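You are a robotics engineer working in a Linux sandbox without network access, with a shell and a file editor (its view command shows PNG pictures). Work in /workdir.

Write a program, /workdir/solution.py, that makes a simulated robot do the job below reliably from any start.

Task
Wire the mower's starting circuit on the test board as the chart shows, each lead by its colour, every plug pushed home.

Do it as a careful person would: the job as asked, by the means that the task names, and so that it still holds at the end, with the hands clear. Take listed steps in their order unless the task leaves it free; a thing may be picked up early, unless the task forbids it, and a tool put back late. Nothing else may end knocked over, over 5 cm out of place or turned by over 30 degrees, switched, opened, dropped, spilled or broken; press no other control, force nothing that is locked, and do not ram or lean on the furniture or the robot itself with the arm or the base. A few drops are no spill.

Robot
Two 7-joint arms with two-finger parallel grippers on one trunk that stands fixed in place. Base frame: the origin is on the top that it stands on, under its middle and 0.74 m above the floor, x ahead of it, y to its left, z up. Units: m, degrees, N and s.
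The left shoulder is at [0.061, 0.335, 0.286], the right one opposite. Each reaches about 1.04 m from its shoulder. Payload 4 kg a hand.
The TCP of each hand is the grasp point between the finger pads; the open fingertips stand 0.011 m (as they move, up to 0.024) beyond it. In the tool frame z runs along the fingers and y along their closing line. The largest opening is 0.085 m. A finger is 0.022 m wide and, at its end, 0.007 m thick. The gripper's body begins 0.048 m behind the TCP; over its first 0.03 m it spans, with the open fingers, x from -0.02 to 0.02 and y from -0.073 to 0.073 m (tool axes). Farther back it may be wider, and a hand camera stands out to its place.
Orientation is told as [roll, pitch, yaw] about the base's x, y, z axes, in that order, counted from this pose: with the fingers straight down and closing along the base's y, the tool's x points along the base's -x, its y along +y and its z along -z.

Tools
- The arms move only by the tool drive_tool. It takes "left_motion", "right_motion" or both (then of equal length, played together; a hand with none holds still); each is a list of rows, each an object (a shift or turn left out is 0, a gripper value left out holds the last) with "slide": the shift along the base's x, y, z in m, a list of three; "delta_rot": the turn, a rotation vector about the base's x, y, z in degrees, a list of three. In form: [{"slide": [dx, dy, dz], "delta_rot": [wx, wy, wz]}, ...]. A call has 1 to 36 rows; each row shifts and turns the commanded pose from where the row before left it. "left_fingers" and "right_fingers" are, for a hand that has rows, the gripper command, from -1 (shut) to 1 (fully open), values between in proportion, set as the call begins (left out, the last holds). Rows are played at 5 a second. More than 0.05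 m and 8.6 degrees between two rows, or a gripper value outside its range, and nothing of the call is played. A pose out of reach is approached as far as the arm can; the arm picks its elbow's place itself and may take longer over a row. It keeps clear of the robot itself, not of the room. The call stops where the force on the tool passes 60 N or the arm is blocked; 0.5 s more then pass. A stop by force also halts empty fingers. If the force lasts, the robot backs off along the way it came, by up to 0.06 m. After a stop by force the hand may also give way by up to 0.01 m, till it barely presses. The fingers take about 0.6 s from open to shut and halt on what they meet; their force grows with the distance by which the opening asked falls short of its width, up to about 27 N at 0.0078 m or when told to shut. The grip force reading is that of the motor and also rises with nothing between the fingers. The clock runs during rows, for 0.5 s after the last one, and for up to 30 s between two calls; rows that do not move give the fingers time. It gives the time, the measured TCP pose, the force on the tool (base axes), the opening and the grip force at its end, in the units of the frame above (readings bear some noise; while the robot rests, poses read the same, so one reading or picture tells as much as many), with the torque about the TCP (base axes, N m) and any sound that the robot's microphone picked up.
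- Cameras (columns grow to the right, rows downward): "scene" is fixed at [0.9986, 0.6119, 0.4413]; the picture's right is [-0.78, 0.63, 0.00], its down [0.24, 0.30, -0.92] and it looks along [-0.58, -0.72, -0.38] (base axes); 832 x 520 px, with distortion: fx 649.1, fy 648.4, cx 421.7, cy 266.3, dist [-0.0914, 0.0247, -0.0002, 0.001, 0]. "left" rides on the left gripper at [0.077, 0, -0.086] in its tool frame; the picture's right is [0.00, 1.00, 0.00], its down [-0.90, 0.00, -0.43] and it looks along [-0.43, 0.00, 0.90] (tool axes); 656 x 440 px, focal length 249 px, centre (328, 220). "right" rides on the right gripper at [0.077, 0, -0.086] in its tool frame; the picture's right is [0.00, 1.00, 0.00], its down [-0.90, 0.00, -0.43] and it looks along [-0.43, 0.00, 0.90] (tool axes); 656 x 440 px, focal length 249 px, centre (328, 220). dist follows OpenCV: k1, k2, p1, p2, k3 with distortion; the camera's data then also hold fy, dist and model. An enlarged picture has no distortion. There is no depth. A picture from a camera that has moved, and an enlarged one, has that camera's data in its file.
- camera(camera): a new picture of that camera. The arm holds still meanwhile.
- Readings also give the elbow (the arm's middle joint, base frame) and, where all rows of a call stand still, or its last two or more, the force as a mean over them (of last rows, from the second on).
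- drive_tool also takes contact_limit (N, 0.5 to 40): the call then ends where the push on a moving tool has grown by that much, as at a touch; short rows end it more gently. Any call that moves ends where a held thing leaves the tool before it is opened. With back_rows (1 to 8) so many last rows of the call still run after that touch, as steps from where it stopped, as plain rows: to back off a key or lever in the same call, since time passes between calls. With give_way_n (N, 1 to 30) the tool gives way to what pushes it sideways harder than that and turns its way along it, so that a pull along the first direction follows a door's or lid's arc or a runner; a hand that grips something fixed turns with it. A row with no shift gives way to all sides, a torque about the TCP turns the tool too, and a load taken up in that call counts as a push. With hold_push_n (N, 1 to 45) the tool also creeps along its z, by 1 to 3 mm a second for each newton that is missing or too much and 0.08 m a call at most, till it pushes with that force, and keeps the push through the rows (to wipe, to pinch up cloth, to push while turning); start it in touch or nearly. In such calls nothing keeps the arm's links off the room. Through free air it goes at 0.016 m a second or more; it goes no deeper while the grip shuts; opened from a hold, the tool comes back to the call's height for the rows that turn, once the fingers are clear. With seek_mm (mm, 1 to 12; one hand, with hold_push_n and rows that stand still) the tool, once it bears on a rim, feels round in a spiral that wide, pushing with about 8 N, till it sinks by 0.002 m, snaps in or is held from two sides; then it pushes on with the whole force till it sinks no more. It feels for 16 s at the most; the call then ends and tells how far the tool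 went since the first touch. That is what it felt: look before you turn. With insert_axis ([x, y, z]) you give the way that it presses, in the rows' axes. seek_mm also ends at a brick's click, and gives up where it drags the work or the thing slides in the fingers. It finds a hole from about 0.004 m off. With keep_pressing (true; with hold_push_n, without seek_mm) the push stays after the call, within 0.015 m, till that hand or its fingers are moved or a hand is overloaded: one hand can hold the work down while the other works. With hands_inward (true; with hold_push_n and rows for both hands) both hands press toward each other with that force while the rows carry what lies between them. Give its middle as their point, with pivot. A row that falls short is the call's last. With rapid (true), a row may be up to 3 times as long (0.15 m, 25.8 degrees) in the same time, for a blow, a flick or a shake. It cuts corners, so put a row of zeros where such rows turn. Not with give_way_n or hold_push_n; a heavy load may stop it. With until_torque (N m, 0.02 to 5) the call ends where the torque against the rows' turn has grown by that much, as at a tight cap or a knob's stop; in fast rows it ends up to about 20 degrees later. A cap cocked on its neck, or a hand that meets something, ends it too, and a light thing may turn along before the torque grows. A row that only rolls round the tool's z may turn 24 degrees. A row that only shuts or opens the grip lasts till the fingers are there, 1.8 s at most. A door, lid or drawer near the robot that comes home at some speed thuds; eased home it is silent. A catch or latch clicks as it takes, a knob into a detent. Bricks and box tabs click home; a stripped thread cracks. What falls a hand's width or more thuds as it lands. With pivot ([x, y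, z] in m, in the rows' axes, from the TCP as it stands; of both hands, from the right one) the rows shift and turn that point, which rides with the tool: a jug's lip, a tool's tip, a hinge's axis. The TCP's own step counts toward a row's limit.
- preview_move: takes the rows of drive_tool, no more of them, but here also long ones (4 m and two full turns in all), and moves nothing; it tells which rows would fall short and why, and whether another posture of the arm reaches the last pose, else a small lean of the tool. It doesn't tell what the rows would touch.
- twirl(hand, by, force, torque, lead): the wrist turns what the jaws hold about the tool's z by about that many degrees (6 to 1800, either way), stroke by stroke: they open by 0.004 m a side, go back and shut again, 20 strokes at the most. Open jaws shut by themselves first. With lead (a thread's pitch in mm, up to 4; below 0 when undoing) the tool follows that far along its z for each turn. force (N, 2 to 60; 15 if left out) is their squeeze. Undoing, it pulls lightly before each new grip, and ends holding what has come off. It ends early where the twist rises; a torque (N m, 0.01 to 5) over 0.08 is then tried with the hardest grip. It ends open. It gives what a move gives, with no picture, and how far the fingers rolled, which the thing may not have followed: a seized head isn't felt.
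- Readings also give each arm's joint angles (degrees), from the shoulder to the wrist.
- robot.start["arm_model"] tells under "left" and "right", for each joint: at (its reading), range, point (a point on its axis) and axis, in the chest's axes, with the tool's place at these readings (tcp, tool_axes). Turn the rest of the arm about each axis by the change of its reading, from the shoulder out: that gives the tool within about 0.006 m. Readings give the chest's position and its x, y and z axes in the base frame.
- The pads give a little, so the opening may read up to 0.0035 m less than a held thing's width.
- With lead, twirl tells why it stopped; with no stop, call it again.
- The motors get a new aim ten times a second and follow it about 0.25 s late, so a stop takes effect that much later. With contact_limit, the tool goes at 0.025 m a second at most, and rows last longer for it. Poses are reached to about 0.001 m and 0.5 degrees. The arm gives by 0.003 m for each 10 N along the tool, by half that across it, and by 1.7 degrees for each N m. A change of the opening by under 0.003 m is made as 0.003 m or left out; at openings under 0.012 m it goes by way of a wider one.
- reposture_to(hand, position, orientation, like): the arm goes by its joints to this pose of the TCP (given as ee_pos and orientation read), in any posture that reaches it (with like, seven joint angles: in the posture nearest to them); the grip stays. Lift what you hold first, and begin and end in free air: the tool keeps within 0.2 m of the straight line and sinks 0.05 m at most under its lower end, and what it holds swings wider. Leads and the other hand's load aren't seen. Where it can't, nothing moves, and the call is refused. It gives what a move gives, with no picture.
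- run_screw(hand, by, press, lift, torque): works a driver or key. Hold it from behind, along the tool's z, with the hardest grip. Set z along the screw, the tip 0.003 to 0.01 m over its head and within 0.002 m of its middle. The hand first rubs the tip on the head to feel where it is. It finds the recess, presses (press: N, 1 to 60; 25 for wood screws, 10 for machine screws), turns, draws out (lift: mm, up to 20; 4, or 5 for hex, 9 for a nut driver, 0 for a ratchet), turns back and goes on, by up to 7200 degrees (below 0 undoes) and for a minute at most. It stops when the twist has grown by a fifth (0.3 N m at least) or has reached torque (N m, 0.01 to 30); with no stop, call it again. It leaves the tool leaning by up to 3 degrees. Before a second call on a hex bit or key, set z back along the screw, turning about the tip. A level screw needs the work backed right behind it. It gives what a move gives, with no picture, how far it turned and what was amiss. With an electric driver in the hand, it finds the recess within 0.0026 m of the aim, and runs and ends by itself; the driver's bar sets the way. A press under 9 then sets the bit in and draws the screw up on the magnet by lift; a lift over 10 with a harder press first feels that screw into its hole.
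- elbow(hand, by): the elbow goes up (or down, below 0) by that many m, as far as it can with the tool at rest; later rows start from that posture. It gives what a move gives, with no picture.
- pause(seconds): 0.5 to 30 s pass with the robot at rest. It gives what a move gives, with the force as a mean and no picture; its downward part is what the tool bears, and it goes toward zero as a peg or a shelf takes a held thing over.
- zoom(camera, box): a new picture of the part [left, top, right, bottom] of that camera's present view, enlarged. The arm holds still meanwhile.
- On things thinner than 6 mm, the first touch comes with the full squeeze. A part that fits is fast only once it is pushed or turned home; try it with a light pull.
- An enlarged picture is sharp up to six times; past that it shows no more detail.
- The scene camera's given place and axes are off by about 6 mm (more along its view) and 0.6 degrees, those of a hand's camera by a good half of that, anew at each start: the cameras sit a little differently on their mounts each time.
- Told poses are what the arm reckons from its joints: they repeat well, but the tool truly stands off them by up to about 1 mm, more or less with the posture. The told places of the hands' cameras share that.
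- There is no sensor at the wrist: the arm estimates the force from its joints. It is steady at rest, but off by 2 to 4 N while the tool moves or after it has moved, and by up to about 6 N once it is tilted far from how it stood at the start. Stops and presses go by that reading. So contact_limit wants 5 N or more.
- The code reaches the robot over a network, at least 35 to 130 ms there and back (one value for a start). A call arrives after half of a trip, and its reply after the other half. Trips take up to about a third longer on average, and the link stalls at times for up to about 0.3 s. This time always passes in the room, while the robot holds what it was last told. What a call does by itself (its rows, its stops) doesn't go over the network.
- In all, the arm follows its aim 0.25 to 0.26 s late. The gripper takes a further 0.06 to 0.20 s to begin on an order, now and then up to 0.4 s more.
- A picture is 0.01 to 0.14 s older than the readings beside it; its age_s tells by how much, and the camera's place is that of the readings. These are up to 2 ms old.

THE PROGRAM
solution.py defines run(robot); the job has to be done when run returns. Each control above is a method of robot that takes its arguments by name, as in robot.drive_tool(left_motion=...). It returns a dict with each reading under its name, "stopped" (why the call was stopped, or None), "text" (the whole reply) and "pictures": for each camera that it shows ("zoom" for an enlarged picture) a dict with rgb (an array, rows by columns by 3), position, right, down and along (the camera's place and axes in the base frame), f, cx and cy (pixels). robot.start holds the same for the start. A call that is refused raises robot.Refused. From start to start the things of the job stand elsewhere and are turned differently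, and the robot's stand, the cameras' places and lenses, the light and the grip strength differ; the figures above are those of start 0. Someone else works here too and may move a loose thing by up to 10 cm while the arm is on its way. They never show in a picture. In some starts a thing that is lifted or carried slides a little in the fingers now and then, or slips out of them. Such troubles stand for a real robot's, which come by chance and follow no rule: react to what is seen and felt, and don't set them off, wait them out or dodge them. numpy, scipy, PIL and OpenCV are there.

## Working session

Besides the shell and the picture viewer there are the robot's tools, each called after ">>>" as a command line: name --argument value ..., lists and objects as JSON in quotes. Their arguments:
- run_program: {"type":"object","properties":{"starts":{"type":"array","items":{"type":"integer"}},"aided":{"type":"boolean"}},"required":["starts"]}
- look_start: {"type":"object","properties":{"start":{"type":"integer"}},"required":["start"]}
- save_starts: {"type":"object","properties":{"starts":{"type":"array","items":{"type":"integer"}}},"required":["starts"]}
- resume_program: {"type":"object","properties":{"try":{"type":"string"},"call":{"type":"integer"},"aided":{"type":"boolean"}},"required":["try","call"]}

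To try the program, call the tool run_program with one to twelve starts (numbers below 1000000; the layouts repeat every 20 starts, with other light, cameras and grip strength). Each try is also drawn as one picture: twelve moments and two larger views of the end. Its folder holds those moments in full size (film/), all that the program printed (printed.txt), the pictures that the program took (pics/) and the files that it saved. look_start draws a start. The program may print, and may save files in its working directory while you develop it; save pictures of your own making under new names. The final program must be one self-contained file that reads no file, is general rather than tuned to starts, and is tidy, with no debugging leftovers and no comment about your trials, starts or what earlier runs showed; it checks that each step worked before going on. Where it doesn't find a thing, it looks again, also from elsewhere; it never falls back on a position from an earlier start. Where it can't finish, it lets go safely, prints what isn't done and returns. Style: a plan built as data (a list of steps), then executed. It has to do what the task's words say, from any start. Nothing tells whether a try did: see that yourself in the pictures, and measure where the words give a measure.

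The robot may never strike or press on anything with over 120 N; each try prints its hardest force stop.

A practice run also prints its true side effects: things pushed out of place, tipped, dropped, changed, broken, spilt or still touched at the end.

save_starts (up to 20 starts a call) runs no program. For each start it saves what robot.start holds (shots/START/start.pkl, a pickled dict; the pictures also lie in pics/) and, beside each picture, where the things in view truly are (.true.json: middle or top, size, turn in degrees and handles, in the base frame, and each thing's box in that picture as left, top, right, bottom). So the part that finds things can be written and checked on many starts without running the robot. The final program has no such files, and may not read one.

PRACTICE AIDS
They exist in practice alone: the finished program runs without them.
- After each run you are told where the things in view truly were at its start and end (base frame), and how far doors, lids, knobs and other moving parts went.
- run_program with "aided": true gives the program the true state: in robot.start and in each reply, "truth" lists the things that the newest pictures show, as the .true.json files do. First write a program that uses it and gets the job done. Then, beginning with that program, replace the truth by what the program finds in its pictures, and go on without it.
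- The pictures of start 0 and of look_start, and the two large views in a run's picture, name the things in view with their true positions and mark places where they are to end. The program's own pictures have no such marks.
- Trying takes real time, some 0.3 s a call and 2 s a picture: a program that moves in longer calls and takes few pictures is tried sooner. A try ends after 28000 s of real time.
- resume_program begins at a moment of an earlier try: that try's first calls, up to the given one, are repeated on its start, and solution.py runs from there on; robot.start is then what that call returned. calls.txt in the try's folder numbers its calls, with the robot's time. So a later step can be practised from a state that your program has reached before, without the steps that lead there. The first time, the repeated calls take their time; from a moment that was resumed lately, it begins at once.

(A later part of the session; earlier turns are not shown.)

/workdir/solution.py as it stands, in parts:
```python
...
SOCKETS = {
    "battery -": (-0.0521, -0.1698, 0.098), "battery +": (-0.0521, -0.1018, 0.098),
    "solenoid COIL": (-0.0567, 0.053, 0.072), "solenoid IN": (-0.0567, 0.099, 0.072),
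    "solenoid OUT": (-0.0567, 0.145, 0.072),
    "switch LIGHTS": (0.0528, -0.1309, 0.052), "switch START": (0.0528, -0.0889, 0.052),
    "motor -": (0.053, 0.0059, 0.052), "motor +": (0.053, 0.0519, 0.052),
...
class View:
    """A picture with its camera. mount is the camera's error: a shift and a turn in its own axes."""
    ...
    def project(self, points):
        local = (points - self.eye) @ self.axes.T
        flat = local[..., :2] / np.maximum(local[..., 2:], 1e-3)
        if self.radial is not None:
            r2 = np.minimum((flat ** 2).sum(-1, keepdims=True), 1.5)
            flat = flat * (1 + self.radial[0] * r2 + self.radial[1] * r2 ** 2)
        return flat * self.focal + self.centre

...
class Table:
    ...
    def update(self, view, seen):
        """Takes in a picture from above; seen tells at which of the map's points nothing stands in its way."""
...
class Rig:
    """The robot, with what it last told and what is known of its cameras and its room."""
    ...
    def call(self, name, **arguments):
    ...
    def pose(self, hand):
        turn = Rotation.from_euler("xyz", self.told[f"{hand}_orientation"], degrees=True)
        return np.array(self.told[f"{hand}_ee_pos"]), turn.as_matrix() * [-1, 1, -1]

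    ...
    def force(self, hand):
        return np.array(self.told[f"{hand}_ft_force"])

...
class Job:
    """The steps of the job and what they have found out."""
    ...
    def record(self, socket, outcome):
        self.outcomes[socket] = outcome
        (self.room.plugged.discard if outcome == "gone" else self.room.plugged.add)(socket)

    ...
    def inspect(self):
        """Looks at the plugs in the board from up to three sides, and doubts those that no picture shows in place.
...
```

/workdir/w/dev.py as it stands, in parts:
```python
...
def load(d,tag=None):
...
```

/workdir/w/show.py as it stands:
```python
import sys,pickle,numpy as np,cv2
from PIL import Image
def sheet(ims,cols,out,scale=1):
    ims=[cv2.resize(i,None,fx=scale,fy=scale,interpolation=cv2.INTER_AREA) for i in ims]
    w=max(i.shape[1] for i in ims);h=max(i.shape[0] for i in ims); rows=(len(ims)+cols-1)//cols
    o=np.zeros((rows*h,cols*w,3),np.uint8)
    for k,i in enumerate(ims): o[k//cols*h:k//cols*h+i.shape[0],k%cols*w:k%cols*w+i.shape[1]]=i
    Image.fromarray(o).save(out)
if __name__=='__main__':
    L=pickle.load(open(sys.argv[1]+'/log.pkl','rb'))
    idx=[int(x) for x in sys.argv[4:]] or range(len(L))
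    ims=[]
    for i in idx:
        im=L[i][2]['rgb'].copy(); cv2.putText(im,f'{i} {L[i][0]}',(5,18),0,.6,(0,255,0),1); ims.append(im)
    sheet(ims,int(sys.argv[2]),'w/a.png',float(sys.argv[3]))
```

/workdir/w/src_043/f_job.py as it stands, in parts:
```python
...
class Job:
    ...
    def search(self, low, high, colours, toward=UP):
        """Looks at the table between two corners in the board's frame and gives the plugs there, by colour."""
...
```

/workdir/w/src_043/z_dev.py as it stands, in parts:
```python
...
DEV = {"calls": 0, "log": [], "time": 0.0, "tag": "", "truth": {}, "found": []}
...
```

View /workdir/w/a.png

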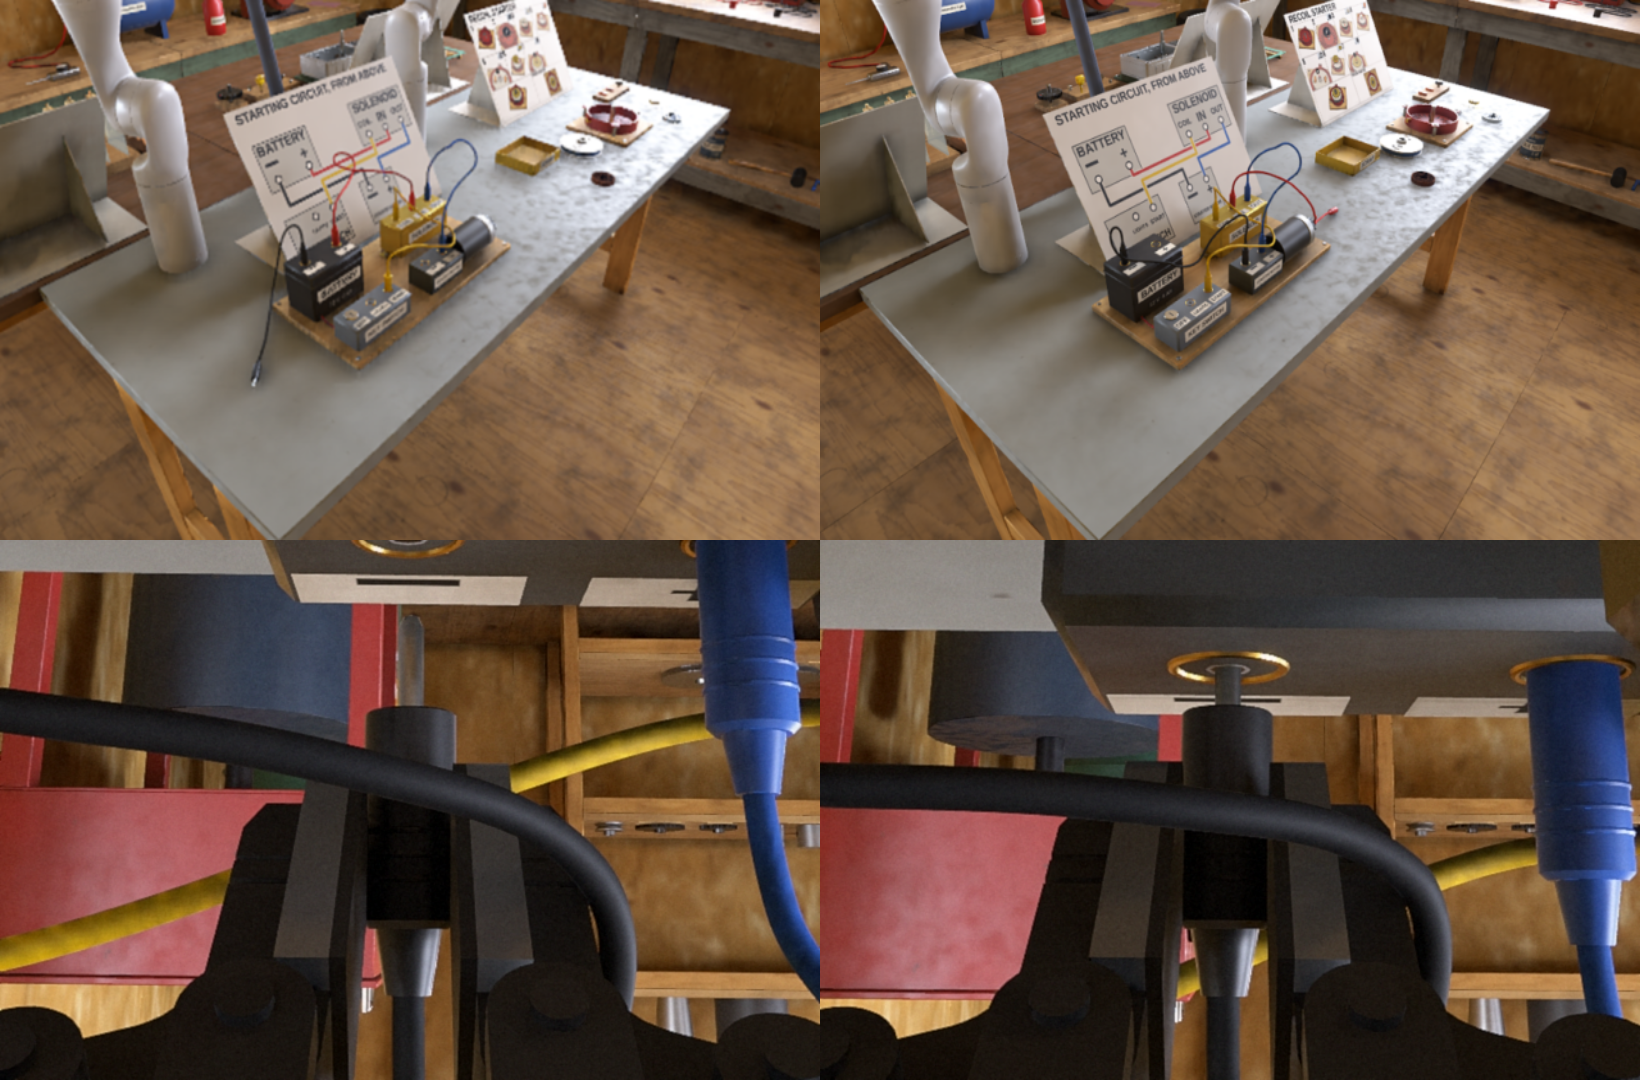

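```bash
cd /workdir; ls runs | sed 's/_start.*//' | uniq -c | tail -12; for d in runs/03[5-9]_* runs/04[0-2]_*; do [ -f $d/notes.txt ] && { n=$(grep -c "SHAKE\|held up" $d/notes.txt); p=$(grep -c "pop" $d/moves.txt); echo "$d shake/held $n pops $p"; }; done | grep -v "held 0 pops 0"
python3 - <<'E'
import glob,re
from collections import Counter
C=Counter()
for d in sorted(glob.glob('/workdir/runs/03[5-9]_*')+glob.glob('/workdir/runs/04[0-2]_*')):
    try: N=open(d+'/notes.txt').read().split('\n')
    except: continue
    s=int(d.split('start')[-1]); lay='A' if s%20 in (0,1,3,4,11,12,13) else 'B'
    mv=None
    for l in N:
        if '] move' in l: mv=l
        if 'SEATED' in l and mv:
            st=eval(re.findall(r'\[[^]]*\]',mv)[2]); sock=re.search(r'SEATED (\w+ \S+)',l).group(1)
            C[lay,sock,mv.split()[3],int(round(((st[3]+180)%360-180)/30)*30),int(st[6])]+=1
for k in sorted(C): print(k,C[k])
E
```

```text
      1 032
      4 033
      1 034
      1 035
      1 036
      1 037
      2 038
      1 039
     12 040
     12 041
     12 042
     12 043
runs/036_start435 shake/held 1 pops 2
runs/037_start435 shake/held 1 pops 3
runs/040_start606 shake/held 3 pops 2
runs/040_start705 shake/held 3 pops 2
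runs/040_start707 shake/held 4 pops 5
runs/040_start709 shake/held 3 pops 1
runs/040_start711 shake/held 4 pops 2
runs/040_start714 shake/held 3 pops 3
runs/040_start715 shake/held 1 pops 1
runs/040_start716 shake/held 3 pops 1
runs/040_start717 shake/held 5 pops 1
runs/040_start718 shake/held 1 pops 0
runs/041_start802 shake/held 2 pops 1
runs/041_start804 shake/held 1 pops 2
runs/041_start805 shake/held 0 pops 1
runs/041_start807 shake/held 2 pops 0
runs/041_start808 shake/held 5 pops 1
runs/041_start809 shake/held 4 pops 3
runs/041_start812 shake/held 5 pops 0
runs/041_start815 shake/held 2 pops 1
runs/042_start905 shake/held 1 pops 0
runs/042_start906 shake/held 1 pops 0
runs/042_start908 shake/held 2 pops 0
runs/042_start909 shake/held 1 pops 1
runs/042_start910 shake/held 2 pops 0
('A', 'battery +', 'right', 60, 180) 6
('A', 'battery +', 'right', 120, 180) 2
('A', 'battery -', 'left', 30, 0) 2
('A', 'battery -', 'right', -120, 180) 4
('A', 'battery -', 'right', 30, 180) 2
('A', 'motor +', 'right', -120, 180) 1
('A', 'motor +', 'right', -60, 0) 1
('A', 'motor +', 'right', -60, 180) 5
('A', 'motor +', 'right', -30, 0) 1
('A', 'motor -', 'left', 30, 180) 1
('A', 'motor -', 'right', -30, 180) 6
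('A', 'solenoid COIL', 'left', -90, 180) 1
('A', 'solenoid COIL', 'left', -60, 0) 1
('A', 'solenoid COIL', 'right', -30, 180) 5
('A', 'solenoid COIL', 'right', 0, 180) 1
('A', 'solenoid IN', 'left', 0, 0) 3
('A', 'solenoid IN', 'left', 0, 180) 1
('A', 'solenoid IN', 'right', 0, 180) 4
('A', 'solenoid OUT', 'left', 0, 0) 2
('A', 'solenoid OUT', 'right', -30, 180) 1
('A', 'solenoid OUT', 'right', 0, 180) 6
('A', 'switch START', 'left', 60, 180) 7
('A', 'switch START', 'right', 0, 0) 1
('B', 'battery +', 'left', 60, 180) 1
('B', 'battery +', 'right', 0, 180) 15
('B', 'battery +', 'right', 30, 180) 12
('B', 'battery +', 'right', 60, 180) 1
('B', 'battery -', 'right', 0, 180) 13
('B', 'battery -', 'right', 30, 0) 2
('B', 'battery -', 'right', 30, 180) 11
('B', 'motor +', 'left', 60, 180) 17
('B', 'motor +', 'right', -60, 180) 7
('B', 'motor -', 'right', -30, 180) 1
('B', 'motor -', 'right', 0, 180) 22
('B', 'motor -', 'right', 60, 180) 1
('B', 'solenoid COIL', 'left', 30, 180) 1
('B', 'solenoid COIL', 'left', 60, 180) 8
('B', 'solenoid COIL', 'right', -120, 180) 1
('B', 'solenoid COIL', 'right', -60, 180) 1
('B', 'solenoid COIL', 'right', -30, 180) 7
('B', 'solenoid COIL', 'right', 0, 180) 13
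('B', 'solenoid IN', 'left', 0, 180) 1
('B', 'solenoid IN', 'right', -30, 180) 3
('B', 'solenoid IN', 'right', 0, 180) 20
('B', 'solenoid IN', 'right', 60, 180) 3
('B', 'solenoid OUT', 'left', 0, 0) 3
('B', 'solenoid OUT', 'left', 0, 180) 7
('B', 'solenoid OUT', 'left', 30, 0) 2
('B', 'solenoid OUT', 'left', 30, 180) 14
('B', 'solenoid OUT', 'left', 60, 180) 7
('B', 'solenoid OUT', 'left', 120, 180) 1
('B', 'solenoid OUT', 'right', 0, 0) 1
('B', 'solenoid OUT', 'right', 0, 180) 3
('B', 'switch START', 'left', 60, 180) 14
('B', 'switch START', 'left', 120, 180) 3
('B', 'switch START', 'right', -90, 0) 1
('B', 'switch START', 'right', 0, 180) 6
('B', 'switch START', 'right', 30, 0) 1
('B', 'switch START', 'right', 30, 180) 3
('B', 'switch START', 'right', 60, 180) 2
```

```bash
cd /workdir; grep -h "repos" runs/04[012]_*/moves.txt | grep -i "stop\|block\|taut\|pull\|pop" | cut -c1-330 | head -20; echo; grep -h "pop" runs/04[012]_*/moves.txt | cut -c1-260 | head -30
```

```text
527 t993.0 repos left [0.1559, -0.3429, 0.2802] [1.9, 44.6, 61.7] F[-1.2, 0.7, 1.7] op 0.0 15.7 q[66.4, 35.2, -0.5, 79.2, -49.7, 47.9, 81.0] [  4.  -5.   0.  -6.  16.   2. -23.] stopped (left hand): the held thing left the tool; the commanded pose is now the measured one {'heard': 'thud', 'stopped (left hand)': 'the held thing l
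1049 t1975.3 repos left [0.5359, -0.1646, 0.2836] [24.3, 60.7, 115.5] F[-1.5, 0.8, -0.3] op 0.0224 0.0 q[21.3, 41.1, -4.7, 84.5, -76.3, 55.4, 103.3] [ 1. -0.  2.  0. -1.  1.  0.]  {'stops so far': 1}
1050 t1978.0 repos left [0.6337, 0.1698, 0.3201] [31.4, 39.3, 149.2] F[-0.7, 0.9, 0.5] op 0.0224 0.1 q[-8.6, 32.3, -2.3, 79.6, -51.2, 69.1, 68.9] [ 0.  0.  0.  0. -0. -0.  0.]  {'stops so far': 1}
1051 t1980.6 repos left [0.5204, 0.5228, 0.3467] [22.7, 13.1, -169.6] F[-0.2, 2.1, -0.8] op 0.0224 0.1 q[-39.3, 23.7, -1.0, 74.9, -25.9, 82.1, 34.4] [ 0. -0.  0.  0.  0. -0.  0.]  {'stops so far': 1}
1052 t1983.3 repos left [0.2049, 0.7263, 0.411] [0.2, -0.1, -109.8] F[0.9, 1.4, -0.2] op 0.0224 0.0 q[-68.6, 15.0, 2.3, 69.9, -0.8, 95.2, 0.6] [-1.  0. -2.  0.  1. -0. -1.]  {'stops so far': 1}
1053 t1988.3 repos right [0.3087, -0.6036, 0.292] [15.7, 0.9, 48.3] F[-2.5, 0.2, 2.2] op 0.0224 0.1 q[-34.1, 21.2, 17.5, 85.8, -2.8, 89.3, -80.1] [-1. -0. -1.  0.  0. -0.  0.]  {'stops so far': 1}
1054 t1993.2 repos right [0.3109, -0.4586, 0.2103] [0.0, 30.2, -15.1] F[-1.4, 1.1, 1.3] op 0.0224 0.1 q[-1.3, 27.5, 31.2, 101.6, -4.9, 83.6, -160.1] [-0. -0. -0.  0.  0. -0. -0.]  {'stops so far': 1}
1075 t2042.5 repos right [0.3014, -0.6002, 0.2978] [16.0, 1.0, 48.9] F[0.1, 1.9, 1.0] op 0.0224 0.0 q[-32.6, 20.3, 19.6, 86.4, -2.7, 90.0, -78.9] [-2. -0. -3. -0.  1. -0. -1.]  {'stops so far': 1}
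1076 t2047.3 repos right [0.2059, -0.7259, 0.4107] [0.0, 0.1, 109.9] F[-0.2, 0.1, 0.1] op 0.0224 0.1 q[-68.1, 14.9, 2.6, 70.1, -0.6, 95.0, 0.4] [-2.  0. -3. -0.  1.  0. -0.]  {'stops so far': 1}
1077 t2050.0 repos left [0.5104, 0.4588, 0.357] [16.2, 1.3, -127.8] F[-0.8, 0.8, 1.1] op 0.0224 0.0 q[-36.9, 15.4, -15.9, 82.2, -9.5, 73.9, -28.2] [ 0. -0.  0.  0. -0. -0.  0.]  {'stops so far': 1}
1078 t2052.2 repos left [0.4661, 0.0362, 0.3317] [28.9, -12.1, -142.8] F[0.3, 2.5, -0.3] op 0.0224 0.1 q[-4.3, 15.1, -32.4, 95.5, -18.7, 51.7, -56.9] [-1.  0. -1. -0. -0.  0. -0.]  {'stops so far': 1}
1079 t2054.4 repos left [0.1091, -0.1858, 0.3233] [28.2, -33.7, -155.7] F[1.0, 1.4, -0.6] op 0.0224 0.1 q[28.0, 15.0, -49.3, 108.1, -28.7, 30.4, -84.9] [-1.  1. -2. -0.  1. -0. -1.]  {'stops so far': 1}
1081 t2057.8 repos left [0.1619, -0.2389, 0.3418] [37.6, -28.6, 166.3] F[0.9, 1.8, -0.9] op 0.0224 0.2 q[36.7, 31.3, -34.6, 81.3, -30.4, 58.8, -47.9] [ 0. -0.  0.  0. -0. -0.  0.]  {'stops so far': 1}
1082 t2060.4 repos left [0.2102, -0.2503, 0.3058] [44.8, -16.2, 128.1] F[2.9, -0.2, 0.0] op 0.0224 0.0 q[45.6, 47.7, -20.1, 54.7, -31.9, 87.0, -11.2] [ 0. -0.  1.  0. -1.  0.  0.]  {'stops so far': 1}
1084 t2063.8 repos left [0.5316, 0.0639, 0.3248] [28.5, -9.0, 168.1] F[0.6, 1.6, -1.6] op 0.0224 0.0 q[7.0, 36.7, -13.3, 59.9, -21.3, 89.7, -7.3] [ 0.  0. -0. -0.  0. -0. -0.]  {'stops so far': 1}
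1085 t2067.0 repos left [0.5173, 0.4859, 0.3607] [13.4, -3.7, -151.5] F[-0.1, 0.8, -1.2] op 0.0224 0.1 q[-30.7, 25.7, -5.4, 65.1, -11.2, 92.2, -3.3] [-1.  0. -1. -0.  1.  0. -0.]  {'stops so far': 1}
1086 t2069.5 repos left [0.2053, 0.7259, 0.4106] [0.4, 0.0, -109.9] F[2.7, 2.5, -0.4] op 0.0224 0.1 q[-68.3, 14.9, 2.8, 70.1, -1.1, 95.1, 0.8] [-2.  0. -3. -0.  1. -0. -1.]  {'stops so far': 1}
1087 t2074.0 repos right [0.1633, -0.4807, 0.3114] [-44.5, -16.0, -157.0] F[0.2, 0.2, 0.9] op 0.0224 0.1 q[-54.7, 19.1, -1.7, 101.5, 1.7, 106.2, 69.1] [ 1.  0.  2.  0. -0. -0.  1.]  {'stops so far': 1}
1089 t2077.1 repos right [0.0108, -0.5063, 0.3109] [-44.7, -15.9, 153.2] F[1.9, 1.1, 2.0] op 0.0224 0.1 q[-76.6, 21.2, 36.3, 102.5, -1.5, 106.2, 83.1] [ 1.  0.  1.  0. -0. -0.  0.]  {'stops so far': 1}
1091 t2080.2 repos right [0.1323, -0.5559, 0.3033] [-25.6, -31.2, 171.3] F[-0.8, 1.3, -2.3] op 0.0224 0.2 q[-48.8, 20.4, 19.4, 96.6, 4.8, 102.0, 52.9] [-1. -0. -1. -0.  0.  0. -0.]  {'stops so far': 1}

268 t505.3 drive right [0.1757, -0.4355, 0.1395] [0.0, 59.7, 30.0] F[-0.7, -1.7, 1.2] op 0.0122 45.5 q[24.2, 43.7, 27.3, 126.4, 12.9, 66.0, -155.6]   {"right joints allow a turn about the tool's z of": [140.0, -360.0], 'heard': 'pop'}
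392 t724.0 drive right [0.2607, -0.6061, 0.1241] [0.0, -41.9, 75.2] F[0.9, -1.7, -0.1] op 0.0122 45.3 q[-84.1, 45.5, -18.1, 94.4, -11.6, 76.4, -31.3]   {"right joints allow a turn about the tool's z of": [190.0, -280.0], 'heard': 'pop'}
524 t988.4 drive left [0.1712, -0.3384, 0.1393] [-0.8, 60.0, 44.4] F[-0.2, -0.9, 0.1] op 0.012 21.5 q[54.6, 56.1, -5.8, 80.7, -72.8, 56.6, 128.9]   {"left joints allow a turn about the tool's z of": [130.0, -300.0], 'heard': 'pop'}
735 t1410.1 drive left [0.1705, -0.3397, 0.1373] [-0.4, 66.8, 44.5] F[0.9, 0.1, -1.5] op 0.012 22.0 q[53.7, 59.5, -4.7, 80.9, -79.8, 62.4, 136.0]   {"left joints allow a turn about the tool's z of": [40.0, -310.0], 'heard': 'pop'}
584 t1034.5 drive left [0.1711, -0.339, 0.1347] [0.5, 75.1, 45.5] F[-2.3, 0.3, 2.6] op 0.0121 24.8 q[51.7, 64.2, -5.5, 80.6, -85.6, 68.6, 143.0]   {"left joints allow a turn about the tool's z of": [30.0, -310.0], 'heard': 'pop'}
817 t1470.5 drive right [0.1798, -0.6588, 0.1689] [-0.3, -49.2, -149.9] F[1.5, -1.9, -1.7] op 0.0121 24.3 q[-30.7, 32.4, 4.0, 116.8, 45.8, 65.8, 31.6]   {"right joints allow a turn about the tool's z of": [340.0, -160.0], 'heard': 'pop'}
928 t1668.4 drive right [0.2795, -0.4786, 0.1229] [-0.3, -42.0, -135.0] F[-0.6, 0.8, -2.1] op 0.0116 24.5 q[0.7, 33.4, 1.9, 121.1, 31.8, 61.5, 21.5]   {"right joints allow a turn about the tool's z of": [320.0, -200.0], 'heard': 'pop'}
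1185 t2157.2 drive left [0.1662, -0.3359, 0.1371] [0.0, 67.0, 60.5] F[0.4, 1.3, 4.1] op 0.0116 24.8 q[56.6, 53.8, -4.3, 98.5, -104.2, 53.2, 151.6]   {"left joints allow a turn about the tool's z of": [30.0, -330.0], 'heard': 'pop'}
1246 t2264.2 drive left [0.1753, -0.3409, 0.1832] [0.8, 67.0, 30.5] F[-0.4, 2.5, 2.1] op 0.0224 0.2 q[53.0, 63.9, -5.9, 58.8, -63.3, 78.9, 120.3]   {"left joints allow a turn about the tool's z of": [60.0, -300.0], 'heard': 'pop'}
385 t653.8 repos left [0.217, -0.3401, 0.2633] [0.3, 64.4, 61.9] F[-0.6, -0.7, 0.7] op 0.022 0.1 q[54.8, 41.2, -1.2, 89.7, -85.3, 52.9, 123.0] [ 1. -0.  1.  0. -1.  0.  1.]  {'heard': 'pop'}
483 t896.6 drive left [0.4478, -0.0495, 0.1232] [-0.6, -41.8, 15.8] F[0.3, 4.1, -2.3] op 0.0121 36.5 q[53.7, 43.4, -19.6, 100.0, 70.3, 60.0, 46.7]   {"left joints allow a turn about the tool's z of": [130.0, -290.0], 'heard': 'pop'}
686 t1293.4 drive left [0.3665, 0.0628, 0.1408] [0.6, 52.9, 60.7] F[-1.3, -1.7, -0.6] op 0.0121 37.3 q[3.3, 41.7, -5.4, 108.9, -49.8, 65.6, 148.1]   {"left joints allow a turn about the tool's z of": [140.0, -340.0], 'heard': 'pop'}
230 t431.5 drive right [0.1717, -0.4367, 0.1429] [-0.6, -41.6, -149.2] F[-0.3, -0.8, -2.3] op 0.012 30.5 q[0.6, 24.8, 2.2, 134.1, 22.6, 60.1, 14.0]   {"right joints allow a turn about the tool's z of": [310.0, -240.0], 'heard': 'pop'}
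794 t1424.9 drive right [0.1703, -0.3397, 0.1426] [0.1, -49.2, -135.2] F[-1.0, -0.1, -1.7] op 0.0116 31.0 q[8.7, 35.4, -27.7, 129.7, 21.1, 71.1, -11.0]   {"right joints allow a turn about the tool's z of": [280.0, -220.0], 'heard': 'pop'}
901 t1615.8 drive right [0.2756, -0.464, 0.1227] [-0.1, -41.6, 120.0] F[-0.8, -0.8, -2.9] op 0.0 24.6 q[-44.9, 39.2, -0.3, 106.0, -10.4, 75.6, -9.1]  stopped in row 8 (right hand): the held thing left the tool; the commanded pose is now the measured one {"righ
448 t754.3 drive right [0.1788, -0.4912, 0.1682] [0.1, -42.2, -150.2] F[-2.2, 1.3, -0.2] op 0.0116 35.6 q[-9.7, 22.0, 1.7, 130.2, 28.8, 64.8, 20.2]   {"right joints allow a turn about the tool's z of": [350.0, -220.0], 'heard': 'pop', 'stops so far': '16, the 
411 t711.2 drive right [0.2792, -0.3614, 0.124] [-0.3, -41.8, 135.1] F[-5.6, -0.7, -3.2] op 0.012 44.9 q[-26.2, 36.0, 0.1, 113.8, -13.3, 70.9, -9.7]   {"right joints allow a turn about the tool's z of": [230.0, -290.0], 'heard': 'pop', 'stops so far': 1}
533 t933.0 drive right [0.1787, -0.5408, 0.1648] [0.0, 60.0, 29.9] F[-0.3, -1.3, -0.7] op 0.0121 37.7 q[8.7, 40.6, 29.7, 124.2, 27.3, 64.4, -150.3]   {"right joints allow a turn about the tool's z of": [150.0, -360.0], 'heard': 'pop'}
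653 t1159.9 drive left [0.1704, -0.3393, 0.1371] [0.5, 67.0, 45.6] F[-1.7, -2.1, 0.2] op 0.0116 41.7 q[53.2, 59.6, -5.5, 81.1, -79.7, 61.9, 136.0]   {"left joints allow a turn about the tool's z of": [40.0, -310.0], 'heard': 'pop', 'stops so far': 2}
446 t818.3 drive left [0.3713, 0.0616, 0.1398] [0.0, 59.9, 44.9] F[0.5, -0.7, -4.7] op 0.012 32.0 q[5.4, 51.1, -5.5, 93.9, -41.9, 80.9, 149.5]   {"left joints allow a turn about the tool's z of": [120.0, -350.0], 'heard': 'pop'}
667 t1197.6 drive right [0.4855, -0.1043, 0.1211] [-0.1, 70.2, -30.0] F[-0.4, 2.1, -0.5] op 0.0116 31.0 q[-3.0, 80.7, -33.9, 42.0, -15.2, 112.7, 130.1]   {"right joints allow a turn about the tool's z of": [310.0, -70.0], 'heard': 'pop'}
232 t458.1 drive right [0.1704, -0.4601, 0.1438] [0.0, -42.0, 134.6] F[1.0, -1.0, -1.3] op 0.012 26.0 q[-27.4, 33.2, 27.8, 119.1, -7.4, 73.1, 16.4]   {"right joints allow a turn about the tool's z of": [270.0, -270.0], 'heard': 'pop', 'stops so far': 1}
910 t1607.2 drive left [0.1753, -0.3433, 0.1376] [0.3, 59.7, 30.5] F[2.0, -4.3, -1.0] op 0.0115 36.7 q[55.3, 64.5, -4.5, 59.2, -59.2, 73.8, 119.7]   {"left joints allow a turn about the tool's z of": [60.0, -300.0], 'heard': 'pop'}
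489 t838.6 drive left [0.2008, -0.2751, 0.2508] [0.2, 9.1, 88.3] F[-0.1, 0.5, -5.8] op 0.0116 37.8 q[74.5, 39.1, -2.0, 61.2, -1.4, 71.0, 16.1]   {"left joints allow a turn about the tool's z of": [180.0, -210.0], 'heard': 'pop'}
682 t1183.3 drive left [0.1747, -0.3438, 0.1392] [-0.1, 59.9, 29.9] F[-2.3, 1.5, -2.3] op 0.0116 37.6 q[55.2, 64.6, -4.8, 59.1, -59.1, 73.8, 119.8]   {"left joints allow a turn about the tool's z of": [60.0, -300.0], 'heard': 'pop'}
976 t1699.6 drive left [0.171, -0.3394, 0.1378] [0.5, 66.8, 45.7] F[-2.4, 0.7, -2.2] op 0.0116 37.8 q[53.6, 59.3, -4.6, 81.1, -80.0, 62.3, 135.7]   {"left joints allow a turn about the tool's z of": [40.0, -310.0], 'heard': 'pop'}
610 t1073.6 drive left [0.1664, -0.236, 0.1402] [-0.5, 59.9, 60.0] F[3.8, -0.5, 0.8] op 0.0116 25.7 q[36.0, 48.1, -26.8, 113.4, 83.0, -35.0, -20.3]   {"left joints allow a turn about the tool's z of": [200.0, -150.0], 'heard': 'pop'}
211 t372.9 drive right [0.2859, -0.5827, 0.1239] [-0.1, 59.9, 14.8] F[-1.9, -1.8, 0.2] op 0.0119 29.9 q[-21.1, 53.4, -0.4, 91.6, -149.4, -89.6, 19.3]   {"right joints allow a turn about the tool's z of": [220.0, -180.0], 'heard': 'pop', 'stops so far': 1}
```

```bash
cd /workdir; grep -l "held up" runs/*/notes.txt; cat w/t52.py; cat w/sum.sh; sed -n 1,60p w/dev.py
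```

```text
runs/025_start416/notes.txt
runs/028_start414/notes.txt
runs/040_start705/notes.txt
runs/040_start711/notes.txt
runs/040_start714/notes.txt
runs/040_start716/notes.txt
runs/041_start807/notes.txt
runs/041_start812/notes.txt
import sys,time,os
os.chdir('/workdir/w')
exec(open('/workdir/w/dev.py').read().split("if __name__")[0])
note=lambda *a:None
best=pickle.load(open('/workdir/w/cps.pkl','rb'))
best[9]='runs/040_start709/state_80.pkl'
part=int(sys.argv[1]); only=sys.argv[2:]
for k in sorted(best):
    if k%2!=part: continue
    _,job=revive('/workdir/'+best[k]); room=job.room; room.plugged=set()
    if k==9: job.sightings['blue']=[Plug(1,placed(room.board,p),heading(np.array(y*DEG))) for p,y in (((.146,.156,.006),5),((.142,.204,.006),5))]
    for colour in COLOURS:
        plugs=job.sightings[colour]; names=job.wiring[colour]
        if len(plugs)==2 and (not only or colour in only):
            t=time.time(); least=np.inf; out=[]
            for toll,name,plan in job.options(colour,plugs):
                if toll+1<least:
                    m=plan(); st=plan.args[0]; loc=relative(room.board,st[:3]); inner=abs(loc[1])<=min(abs(relative(room.board,p.middle)[1]) for p in plugs)+1e-6
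                    e=''
                    if m.hand: 
                        l=relative(room.board,m.states[-1][:3]); e=f"{m.hand[0]}{wrap(m.states[-1][3])/DEG:.0f}"+('' if name else f" ({loc[0]*1000:.0f},{loc[1]*1000:.0f})y{st[3]/DEG:.0f}>({l[0]*1000:.0f},{l[1]*1000:.0f})")
                    out.append((toll+m.cost,f"{'in ' if inner else 'out'} {name.split()[1] if name else 'SHIFT'} {toll:.1f}+{m.cost:.1f} {e}"))
                    least=min(least,toll+m.cost)
            print(f"{k:2} {colour:6} {time.time()-t:4.1f}s",' | '.join(s for _,s in sorted(out)),flush=True)
        room.plugged|=set(names)
        job.table.bare|=job.table.leads[colour]
#!/bin/bash
# compact story of a run
grep -E "== wire|\] move|TROUBLE|SEATED|peck|in\?|pressed|pinch|SHAKE|REFUSED" $1/notes.txt | sed -E 's/^\[([0-9]+) t[0-9]+\] +/\1 /' | python3 -c "
import sys,re
for l in sys.stdin:
    c,r=l.strip().split(' ',1)
    if r.startswith('=='): print('\n'+r,end='')
    elif r.startswith('move'):
        a,b=[eval(x) for x in re.findall(r'\[[^]]*\]',r)]; print(f'\n {c} {r.split()[1][0]} {r.split()[2]} ({a[5]:.0f},{a[6]:.0f},{a[7]*1000:.0f})'+(f' lay {b[:2]} {b[3]:.0f}' if b[4]<60 else f' dir {b[3]:.0f}'),end='')
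    elif r.startswith('peck'): print(' p%.1f'%float(r.split()[-1]),end='')
    elif r.startswith('in?'): s=r.split(); print(f' in({s[1][0]},{float(s[2]):.1f},{float(s[-1]):.0f})',end='')
    elif r.startswith('pressed'): s=r.split(); print(f' P{s[1]}{s[2][0]}',end='')
    elif r.startswith('pinch'): print(f' n{float(r.split()[1])*1000:.1f}',end='')
    else: print(f' | {c} '+r.replace('TROUBLE','!').replace('SEATED ','').replace('.','')[:70],end='')
print()"
import sys,glob,pickle,time,os; sys.path.insert(0,'/workdir/w')
exec(''.join(open(f).read() for f in sorted(glob.glob('/workdir/src/*.py'))))
def note(*a): print(*[_fmt(x) for x in a])
from show import sheet
def load(d,tag=None):
    out=[]
    with open(d+'/log.pkl','rb') as f:
        while True:
            try: e=pickle.load(f)
            except EOFError: break
            if tag and tag not in e['tag']: continue
            e['picture']['rgb']=cv2.imdecode(e['picture']['rgb'],1); out.append(e)
    return out
def viewof(e,mount=None):
    v=View(e['picture'],(e['mount'] if e['mount'] is not None else np.zeros(6)) if mount is None else mount)
    if e['pose'] is not None:
        b=hand_balls(e['opening']); b[:,:3]=carried(*e['pose'],b[:,:3]); v.cover_with(b)
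    return v
def lab(e,im=None):
    im=e['picture']['rgb'].copy() if im is None else im
    cv2.putText(im,f"{e['call']} {e['hand'][0]} {e['tag'][:34]}",(5,20),0,.7,(0,255,0),2); return im
def draw(im,v,m,u,col=(0,255,0),r=20):
    for p in PlugImage(v,'red',Plug(0,m,u)).edges(m[None],u[None])[0][0]: cv2.circle(im,(int((p[0]-.5)*16),int((p[1]-.5)*16)),r,col,-1,cv2.LINE_AA,4)
if __name__=='__main__':
    # dev.py run cols scale [tag | call numbers]
    L=load(sys.argv[1]); a=sys.argv[4:]
    if a and a[0].isdigit(): L=[e for e in L if str(e['call']) in a]
    elif a: L=[e for e in L if any(x in e['tag'] for x in a)]
    sheet([lab(e) for e in L],int(sys.argv[2]),'/workdir/w/a.png',float(sys.argv[3]))
```

```bash
cd /workdir; for r in 040_start705 040_start711 040_start714 040_start716 041_start807 041_start812; do echo "== $r"; for c in $(grep "held up" runs/$r/notes.txt | sed -E 's/^\[([0-9]+) .*/\1/'); do echo "-- $c"; awk -v c=$c '$1>=c-8 && $1<=c+3' runs/$r/moves.txt | sed -E 's/ q\[[^]]*\]//; s/\{.*(heard[^,}]*).*/\1/; s/\{.*//' | cut -c1-230; done; done
```

```text
== 040_start705
-- 536
528 t994.0 drive left [0.1564, -0.342, 0.2971] [2.1, 44.4, 61.9] F[0.0, -0.5, -0.6] op 0.0 15.7   
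529 t996.2 repos left [0.1668, -0.3388, 0.2162] [0.1, 49.7, 56.7] F[1.0, 0.7, 0.1] op 0.0 15.7 [ 2. -0.  3.  0. -3.  1.  2.]  
530 t998.1 repos left [0.1715, -0.3385, 0.1387] [-1.3, 59.9, 44.2] F[0.5, -0.1, 1.9] op 0.0 16.0 [ 1.  0.  3. -0. -1.  2.  0.]  
531 t999.1 drive left [0.1714, -0.3392, 0.1149] [0.0, 60.3, 44.8] F[-0.4, -0.3, 2.4] op 0.0 15.8   
532 t1001.7 drive left [0.1714, -0.3394, 0.1007] [0.6, 59.8, 45.4] F[2.7, 1.2, 0.9] op 0.0 16.0   
533 t1003.1 drive left [0.1714, -0.3394, 0.1006] [0.6, 59.8, 45.4] F[3.0, 1.2, 1.1] op 0.0221 0.0   
534 t1009.3 drive left [0.2146, -0.2969, 0.195] [0.5, 59.7, 45.3] F[0.7, -1.1, -2.0] op 0.0221 0.0   
535 t1012.3 drive left [0.2145, -0.2966, 0.2553] [0.6, 59.7, 45.4] F[-0.3, 0.7, -1.2] op 0.0221 0.0   
536 t1013.5 drive left [0.2145, -0.2966, 0.2553] [0.6, 59.8, 45.4] F[-0.3, 0.5, -1.3] op 0.0221 0.0   
537 t1016.5 repos left [0.5315, 0.02, 0.2944] [23.7, 36.9, 111.8] F[-2.1, 1.1, 1.0] op 0.0221 0.0 [ 1. -0.  2.  0. -1.  0.  1.]  
538 t1019.2 repos left [0.5293, 0.4596, 0.3377] [19.6, 10.7, 174.4] F[0.0, 1.0, 1.8] op 0.0221 0.1 [ 0.  0. -0. -0.  0.  0. -0.]  
539 t1022.0 repos left [0.2055, 0.7265, 0.4102] [-0.1, 0.0, -110.0] F[1.3, 0.6, -1.5] op 0.0221 0.1 [-1.  0. -2.  0.  0. -0. -0.]  
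== 040_start711
-- 364
356 t647.0 drive left [0.529, 0.112, 0.0492] [0.2, -14.2, 20.8] F[-0.9, -0.2, 2.1] op 0.0 29.2   
357 t649.6 drive left [0.5294, 0.1119, 0.0345] [-0.1, -13.8, 20.3] F[-0.2, -0.2, 1.2] op 0.0 29.8   
358 t651.1 drive left [0.5297, 0.112, 0.0346] [0.0, -13.9, 20.4] F[-0.6, -0.3, 1.6] op 0.022 0.1   
359 t658.1 drive left [0.5134, 0.1057, 0.1621] [0.0, -13.9, 20.4] F[0.7, -0.1, 1.0] op 0.022 0.0   
360 t658.9 drive left [0.5135, 0.1058, 0.1623] [0.0, -13.9, 20.4] F[0.6, -0.3, 1.4] op 0.022 0.1   
361 t660.1 drive left [0.5187, 0.1081, 0.1627] [0.1, -0.1, 20.3] F[-1.0, -0.4, 1.5] op 0.022 0.1   
362 t661.9 drive left [0.5188, 0.1081, 0.1626] [0.1, -0.1, 20.3] F[-1.2, -0.5, 1.6] op 0.0851 0.0   
363 t665.0 drive left [0.5192, 0.1083, 0.2232] [0.0, -0.1, 20.3] F[-0.7, 0.3, -1.1] op 0.0851 0.1   
364 t666.8 drive left [0.5188, 0.1086, 0.2225] [0.1, -0.1, 20.3] F[-0.8, 0.1, -1.0] op 0.022 0.0   
365 t670.4 repos left [0.5924, 0.1764, 0.2789] [11.6, 9.7, 92.2] F[-1.6, -2.3, 0.6] op 0.022 0.0 [ 1.  0.  2. -0. -1.  0.  1.]  
== 040_start714
-- 946
938 t1697.5 drive right [0.3521, -0.758, 0.0424] [-0.1, -30.0, -1.0] F[-1.5, -0.7, 0.4] op 0.0 24.2   
939 t1699.8 drive right [0.3521, -0.7588, 0.0358] [-0.1, -30.0, -1.0] F[-2.1, 0.4, -0.1] op 0.0 24.1  stopped in row 9 (right hand): the force on the tool changed by as much as was asked; the commanded pose now lies on the row's l
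940 t1701.4 drive right [0.3521, -0.7588, 0.0357] [-0.1, -30.0, -1.0] F[-1.9, 0.3, 0.1] op 0.022 0.1   
941 t1707.5 drive right [0.3172, -0.7578, 0.1568] [-0.1, -29.9, -0.9] F[-0.5, -0.7, -2.1] op 0.022 0.0   
942 t1708.3 drive right [0.317, -0.7578, 0.1565] [-0.1, -30.0, -0.9] F[-0.6, -0.6, -2.1] op 0.022 0.1   
943 t1709.8 drive right [0.329, -0.7579, 0.1604] [0.1, 0.1, -1.0] F[-1.1, -0.2, 0.9] op 0.022 0.0   
944 t1711.6 drive right [0.3295, -0.7577, 0.1602] [0.1, 0.1, -0.9] F[-1.3, -0.4, 1.3] op 0.0848 0.0   
945 t1714.5 drive right [0.3287, -0.7584, 0.2206] [0.1, 0.1, -0.9] F[-2.1, -0.9, -1.4] op 0.0848 0.2   
946 t1716.2 drive right [0.3287, -0.7585, 0.2205] [0.1, 0.1, -0.9] F[-2.1, -0.9, -1.4] op 0.0224 0.1   
947 t1720.5 repos right [0.4219, -0.7205, 0.281] [11.6, 10.0, 92.1] F[-0.2, 0.2, -0.2] op 0.0224 0.0 [-2.  0. -3. -0.  2.  1. -1.]  
== 040_start716
-- 426
418 t720.4 drive right [0.2784, -0.361, 0.0986] [-0.1, -42.0, 135.0] F[-4.5, -2.4, 0.1] op 0.0 35.8   
419 t722.9 drive right [0.2793, -0.3604, 0.0848] [-0.1, -41.9, 135.0] F[-4.8, -2.0, 0.5] op 0.0 36.3   
420 t724.5 drive right [0.2799, -0.3612, 0.0849] [-0.1, -41.9, 135.0] F[-5.3, -1.8, 0.3] op 0.0221 0.1   
421 t730.4 drive right [0.3139, -0.3943, 0.1964] [-0.1, -41.8, 135.0] F[-4.9, -1.6, -1.5] op 0.0221 0.0   
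422 t731.2 drive right [0.3138, -0.3942, 0.1961] [-0.1, -41.9, 135.0] F[-4.8, -1.5, -1.4] op 0.0221 0.1   
423 t732.9 drive right [0.3028, -0.3829, 0.203] [0.1, 0.1, 135.2] F[0.3, -1.0, -0.9] op 0.0221 0.0   
424 t734.7 drive right [0.3027, -0.3828, 0.2031] [0.1, 0.1, 135.2] F[0.2, -1.2, -0.8] op 0.0852 0.1   
425 t737.6 drive right [0.3015, -0.3831, 0.2634] [0.1, 0.1, 135.2] F[-0.4, -1.7, -2.3] op 0.0852 0.0   
426 t739.8 drive right [0.3016, -0.3831, 0.2631] [0.1, 0.1, 134.8] F[-0.5, -1.4, -2.2] op 0.0223 0.0   
427 t741.7 repos right [0.3846, -0.2965, 0.2848] [2.2, -7.9, 166.3] F[-1.2, -1.9, -0.3] op 0.0223 0.1 [ 0. -0.  0. -0. -0.  0.  0.]  
428 t743.3 repos right [0.4231, -0.1685, 0.2846] [0.0, -16.5, -161.8] F[-0.2, -0.4, 0.0] op 0.0223 0.0 [ 0.  0.  0. -0. -0.  0.  0.]  
== 041_start807
-- 368
360 t624.1 drive left [0.2146, -0.2504, 0.0431] [-0.1, -21.5, -29.6] F[0.4, 1.4, -1.3] op 0.0 21.3   
361 t626.6 drive left [0.214, -0.2509, 0.0318] [-0.2, -21.6, -30.2] F[-0.3, 1.7, 3.9] op 0.0 21.7   
362 t628.6 drive left [0.214, -0.2508, 0.0321] [0.0, -21.5, -30.2] F[-0.3, 1.6, -2.6] op 0.0221 0.0   
363 t634.9 drive left [0.1919, -0.2374, 0.1538] [-0.1, -21.5, -30.2] F[0.1, 2.1, -4.3] op 0.0221 0.1   
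364 t635.6 drive left [0.1918, -0.2373, 0.1533] [0.0, -21.5, -30.2] F[-0.1, 2.1, -3.9] op 0.0221 0.1   
365 t637.1 drive left [0.1995, -0.2421, 0.1557] [-0.1, 0.1, -30.3] F[-0.7, 1.6, -3.1] op 0.0221 0.0   
366 t639.3 drive left [0.1995, -0.242, 0.1555] [-0.1, 0.1, -30.3] F[-0.7, 1.7, -3.2] op 0.0852 0.0   
367 t642.2 drive left [0.1996, -0.2418, 0.2156] [-0.1, 0.1, -30.3] F[1.2, 2.4, -3.9] op 0.0852 0.2   
368 t643.8 drive left [0.1995, -0.2419, 0.2158] [-0.1, 0.1, -30.3] F[1.3, 2.2, -4.2] op 0.0216 0.1   
369 t649.5 repos left [0.2557, -0.2161, 0.2434] [8.5, 0.2, 76.5] F[0.3, 1.0, -1.8] op 0.0216 0.2 [-0.  0. -0. -0.  0.  0. -0.]  
370 t654.9 repos left [0.3013, -0.1921, 0.2814] [0.0, -16.5, -179.9] F[-0.5, 0.9, 0.1] op 0.0216 0.1 [-0.  0. -1. -0.  0.  0. -0.]  
== 041_start812
-- 795
787 t1395.8 drive left [0.4231, -0.2898, 0.0424] [-0.3, -28.1, -11.0] F[-0.1, -0.6, -0.3] op 0.0 25.1   
788 t1398.6 drive left [0.4222, -0.2896, 0.0301] [0.2, -28.4, -11.2] F[1.8, -1.2, 2.2] op 0.0 25.0   
789 t1400.3 drive left [0.4217, -0.2898, 0.0301] [0.4, -28.1, -11.5] F[0.1, -1.7, 3.0] op 0.0215 0.2   
790 t1406.6 drive left [0.3896, -0.2848, 0.1504] [0.3, -28.1, -11.4] F[0.0, 0.3, -1.8] op 0.022 0.0   
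791 t1407.4 drive left [0.3895, -0.2847, 0.1496] [0.4, -28.1, -11.4] F[-0.1, 0.3, -1.7] op 0.022 0.2   
792 t1409.1 drive left [0.4005, -0.286, 0.1539] [-0.2, 0.0, -11.0] F[-0.6, -0.1, -0.8] op 0.022 0.1   
793 t1410.9 drive left [0.4005, -0.286, 0.1532] [-0.2, 0.0, -11.0] F[-0.6, 0.0, -0.9] op 0.0853 0.2   
794 t1413.5 drive left [0.3999, -0.2854, 0.1979] [-0.4, -0.1, -11.0] F[0.2, 0.4, -1.8] op 0.0853 0.0   
795 t1415.3 drive left [0.3999, -0.2853, 0.1977] [-0.4, -0.1, -11.0] F[0.3, 0.4, -1.7] op 0.0215 0.0   
```

```bash
cd /workdir; python3 - <<'E'
import glob
text=''.join(open(f).read() for f in sorted(glob.glob('/workdir/src/[a-y]*.py')))+open('/workdir/src/z_dev.py').read()
text+='''

def run(robot):
    job = Job(robot); rig, room = job.rig, job.room
    room.board = np.array([0.413, -0.099, 0.0]); room.chart = np.array([0.285, -0.024, 0.0])
    job.wiring = dict(red=["battery +", "solenoid IN"], black=["battery -", "motor -"], yellow=["solenoid COIL", "switch START"], blue=["solenoid OUT", "motor +"])
    for name in SOCKETS:
        if name != "switch LIGHTS": job.record(name, "home")
    def shot(name):
        scene = View(rig.call("camera", camera="scene")["pictures"]["scene"])
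        c = scene.project(np.array([0.35, -0.1, 0.17]))
        pic = rig.call("zoom", camera="scene", box=[c[0] - 160, c[1] - 110, c[0] + 160, c[1] + 90])["pictures"]["zoom"]
        cv2.imwrite(name + ".png", np.asarray(pic["rgb"])[..., ::-1])
        print(name, rig.pose("left")[0], rig.told["left_orientation"], rig.force("left"))
    shot("s0")
    hop = Rig.hop
    def hop2(self, hand, joints):
        try: hop(self, hand, joints)
        finally:
            print(self.told["text"][:600]); shot("s%d" % DEV["calls"])
    Rig.hop = hop2
    try: job.inspect()
    except Trouble as e: print(e)
    shot("end")
'''
open('/workdir/solution.py','w').write(text)
E
grep -h "\] \[\|chart" runs/042_start911/notes.txt | head -5
```

```text
[10 t17] board [ 0.424  -0.084  -0.0297] [ 0.409  -0.0998  0.0052] 0.9939
[10 t17] == read the chart
[13 t29] chart [ 0.209  -0.1008  0.0052] [ 0.2755 -0.0007 -0.0648] 0.5998
[14 t29] [ 0.2695 -0.0004 -0.0368] 9
[87 t164] move right 2.4 [0.411, 0.241, 0.006, -28.0, -2.0, 23.0, 180.0, 0.0] [0.356, -0.047, 0.094, -30.0, 90.0, 23.0, 180.0, 0.0]
```

>>> resume_program --try "043_start1001" --call 506 --aided true

```text
start 1001: the program crashed; ended at 897 s after 0 calls; force stops 0; side effects: tb red lead is still touched; picture: runs/044_start1001/film.png
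truly, at the start (base frame, m): red lead middle [0.375, -0.521, 0.003]; red plug middle [0.5, -0.513, 0.006], turned 104.0 degrees; red plug middle [0.488, -0.467, 0.006], turned 104.0 degrees; blue lead middle [0.386, 0.201, 0.003]; blue plug middle [0.488, 0.173, 0.006], turned 88.0 degrees; blue plug middle [0.49, 0.221, 0.006], turned 87.0 degrees; black lead middle [0.307, -0.372, 0.003]; black plug middle [0.419, -0.428, 0.006], turned 75.0 degrees; black plug middle [0.432, -0.382, 0.006], turned 75.0 degrees; yellow lead middle [0.393, 0.296, 0.003]; yellow plug middle [0.513, 0.283, 0.006], turned 95.0 degrees; yellow plug middle [0.508, 0.331, 0.006], turned 95.0 degrees; wiring chart middle [0.189, -0.024, 0.133], turned 90.0 degrees
truly, at the end (base frame, m): red lead middle [0.369, -0.095, 0.209]; red plug middle [0.361, -0.2, 0.109], turned 153.0 degrees; blue lead middle [0.424, 0.023, 0.158]; blue plug middle [0.356, 0.046, 0.083], turned 72.0 degrees; blue plug middle [0.466, -0.047, 0.063], turned 79.0 degrees; black lead middle [0.407, -0.181, 0.108]; black plug middle [0.466, -0.093, 0.063], turned -165.0 degrees; black plug middle [0.361, -0.269, 0.109], turned 44.0 degrees; yellow lead middle [0.435, -0.07, 0.095]; yellow plug middle [0.466, -0.188, 0.063], turned 176.0 degrees; yellow plug middle [0.356, -0.046, 0.083], turned 71.0 degrees; wiring chart middle [0.189, -0.024, 0.133], turned 90.0 degrees
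Traceback (most recent call last):
  File "solution.py", line 2698, in run
    job = Job(robot); rig, room = job.rig, job.room
  File "solution.py", line 1966, in __init__
    self.rig = Rig(robot)
               ~~~^^^^^^^
  File "solution.py", line 1048, in __init__
    picture, (position, rotation) = robot.start["pictures"][hand], self.pose(hand)
                                    ~~~~~~~~~~~~~~~~~~~~~~~^^^^^^
KeyError: 'left'
```

```bash
cd /workdir; ls shots | tr '\n' ' '; python3 - <<'E'
s=open('/workdir/solution.py').read()
s=s.replace('''    job = Job(robot); rig, room = job.rig, job.room
    room.board''','''    now = dict(robot.start); robot.start = pickle.load(open("/workdir/shots/1/start.pkl", "rb"))
    job = Job(robot); rig, room = job.rig, job.room; rig.told.update(now); rig.call("pause", seconds=0.5)
    room.board''').replace("0.285, -0.024, 0.0","0.28, -0.024, 0.0")
open('/workdir/solution.py','w').write(s)
E
```

```text
0 1 10 11 12 13 14 15 16 17 18 19 2 20 21 22 23 24 25 26 27 28 29 3 30 31 32 33 34 35 36 37 38 39 4 5 6 7 8 9 
```

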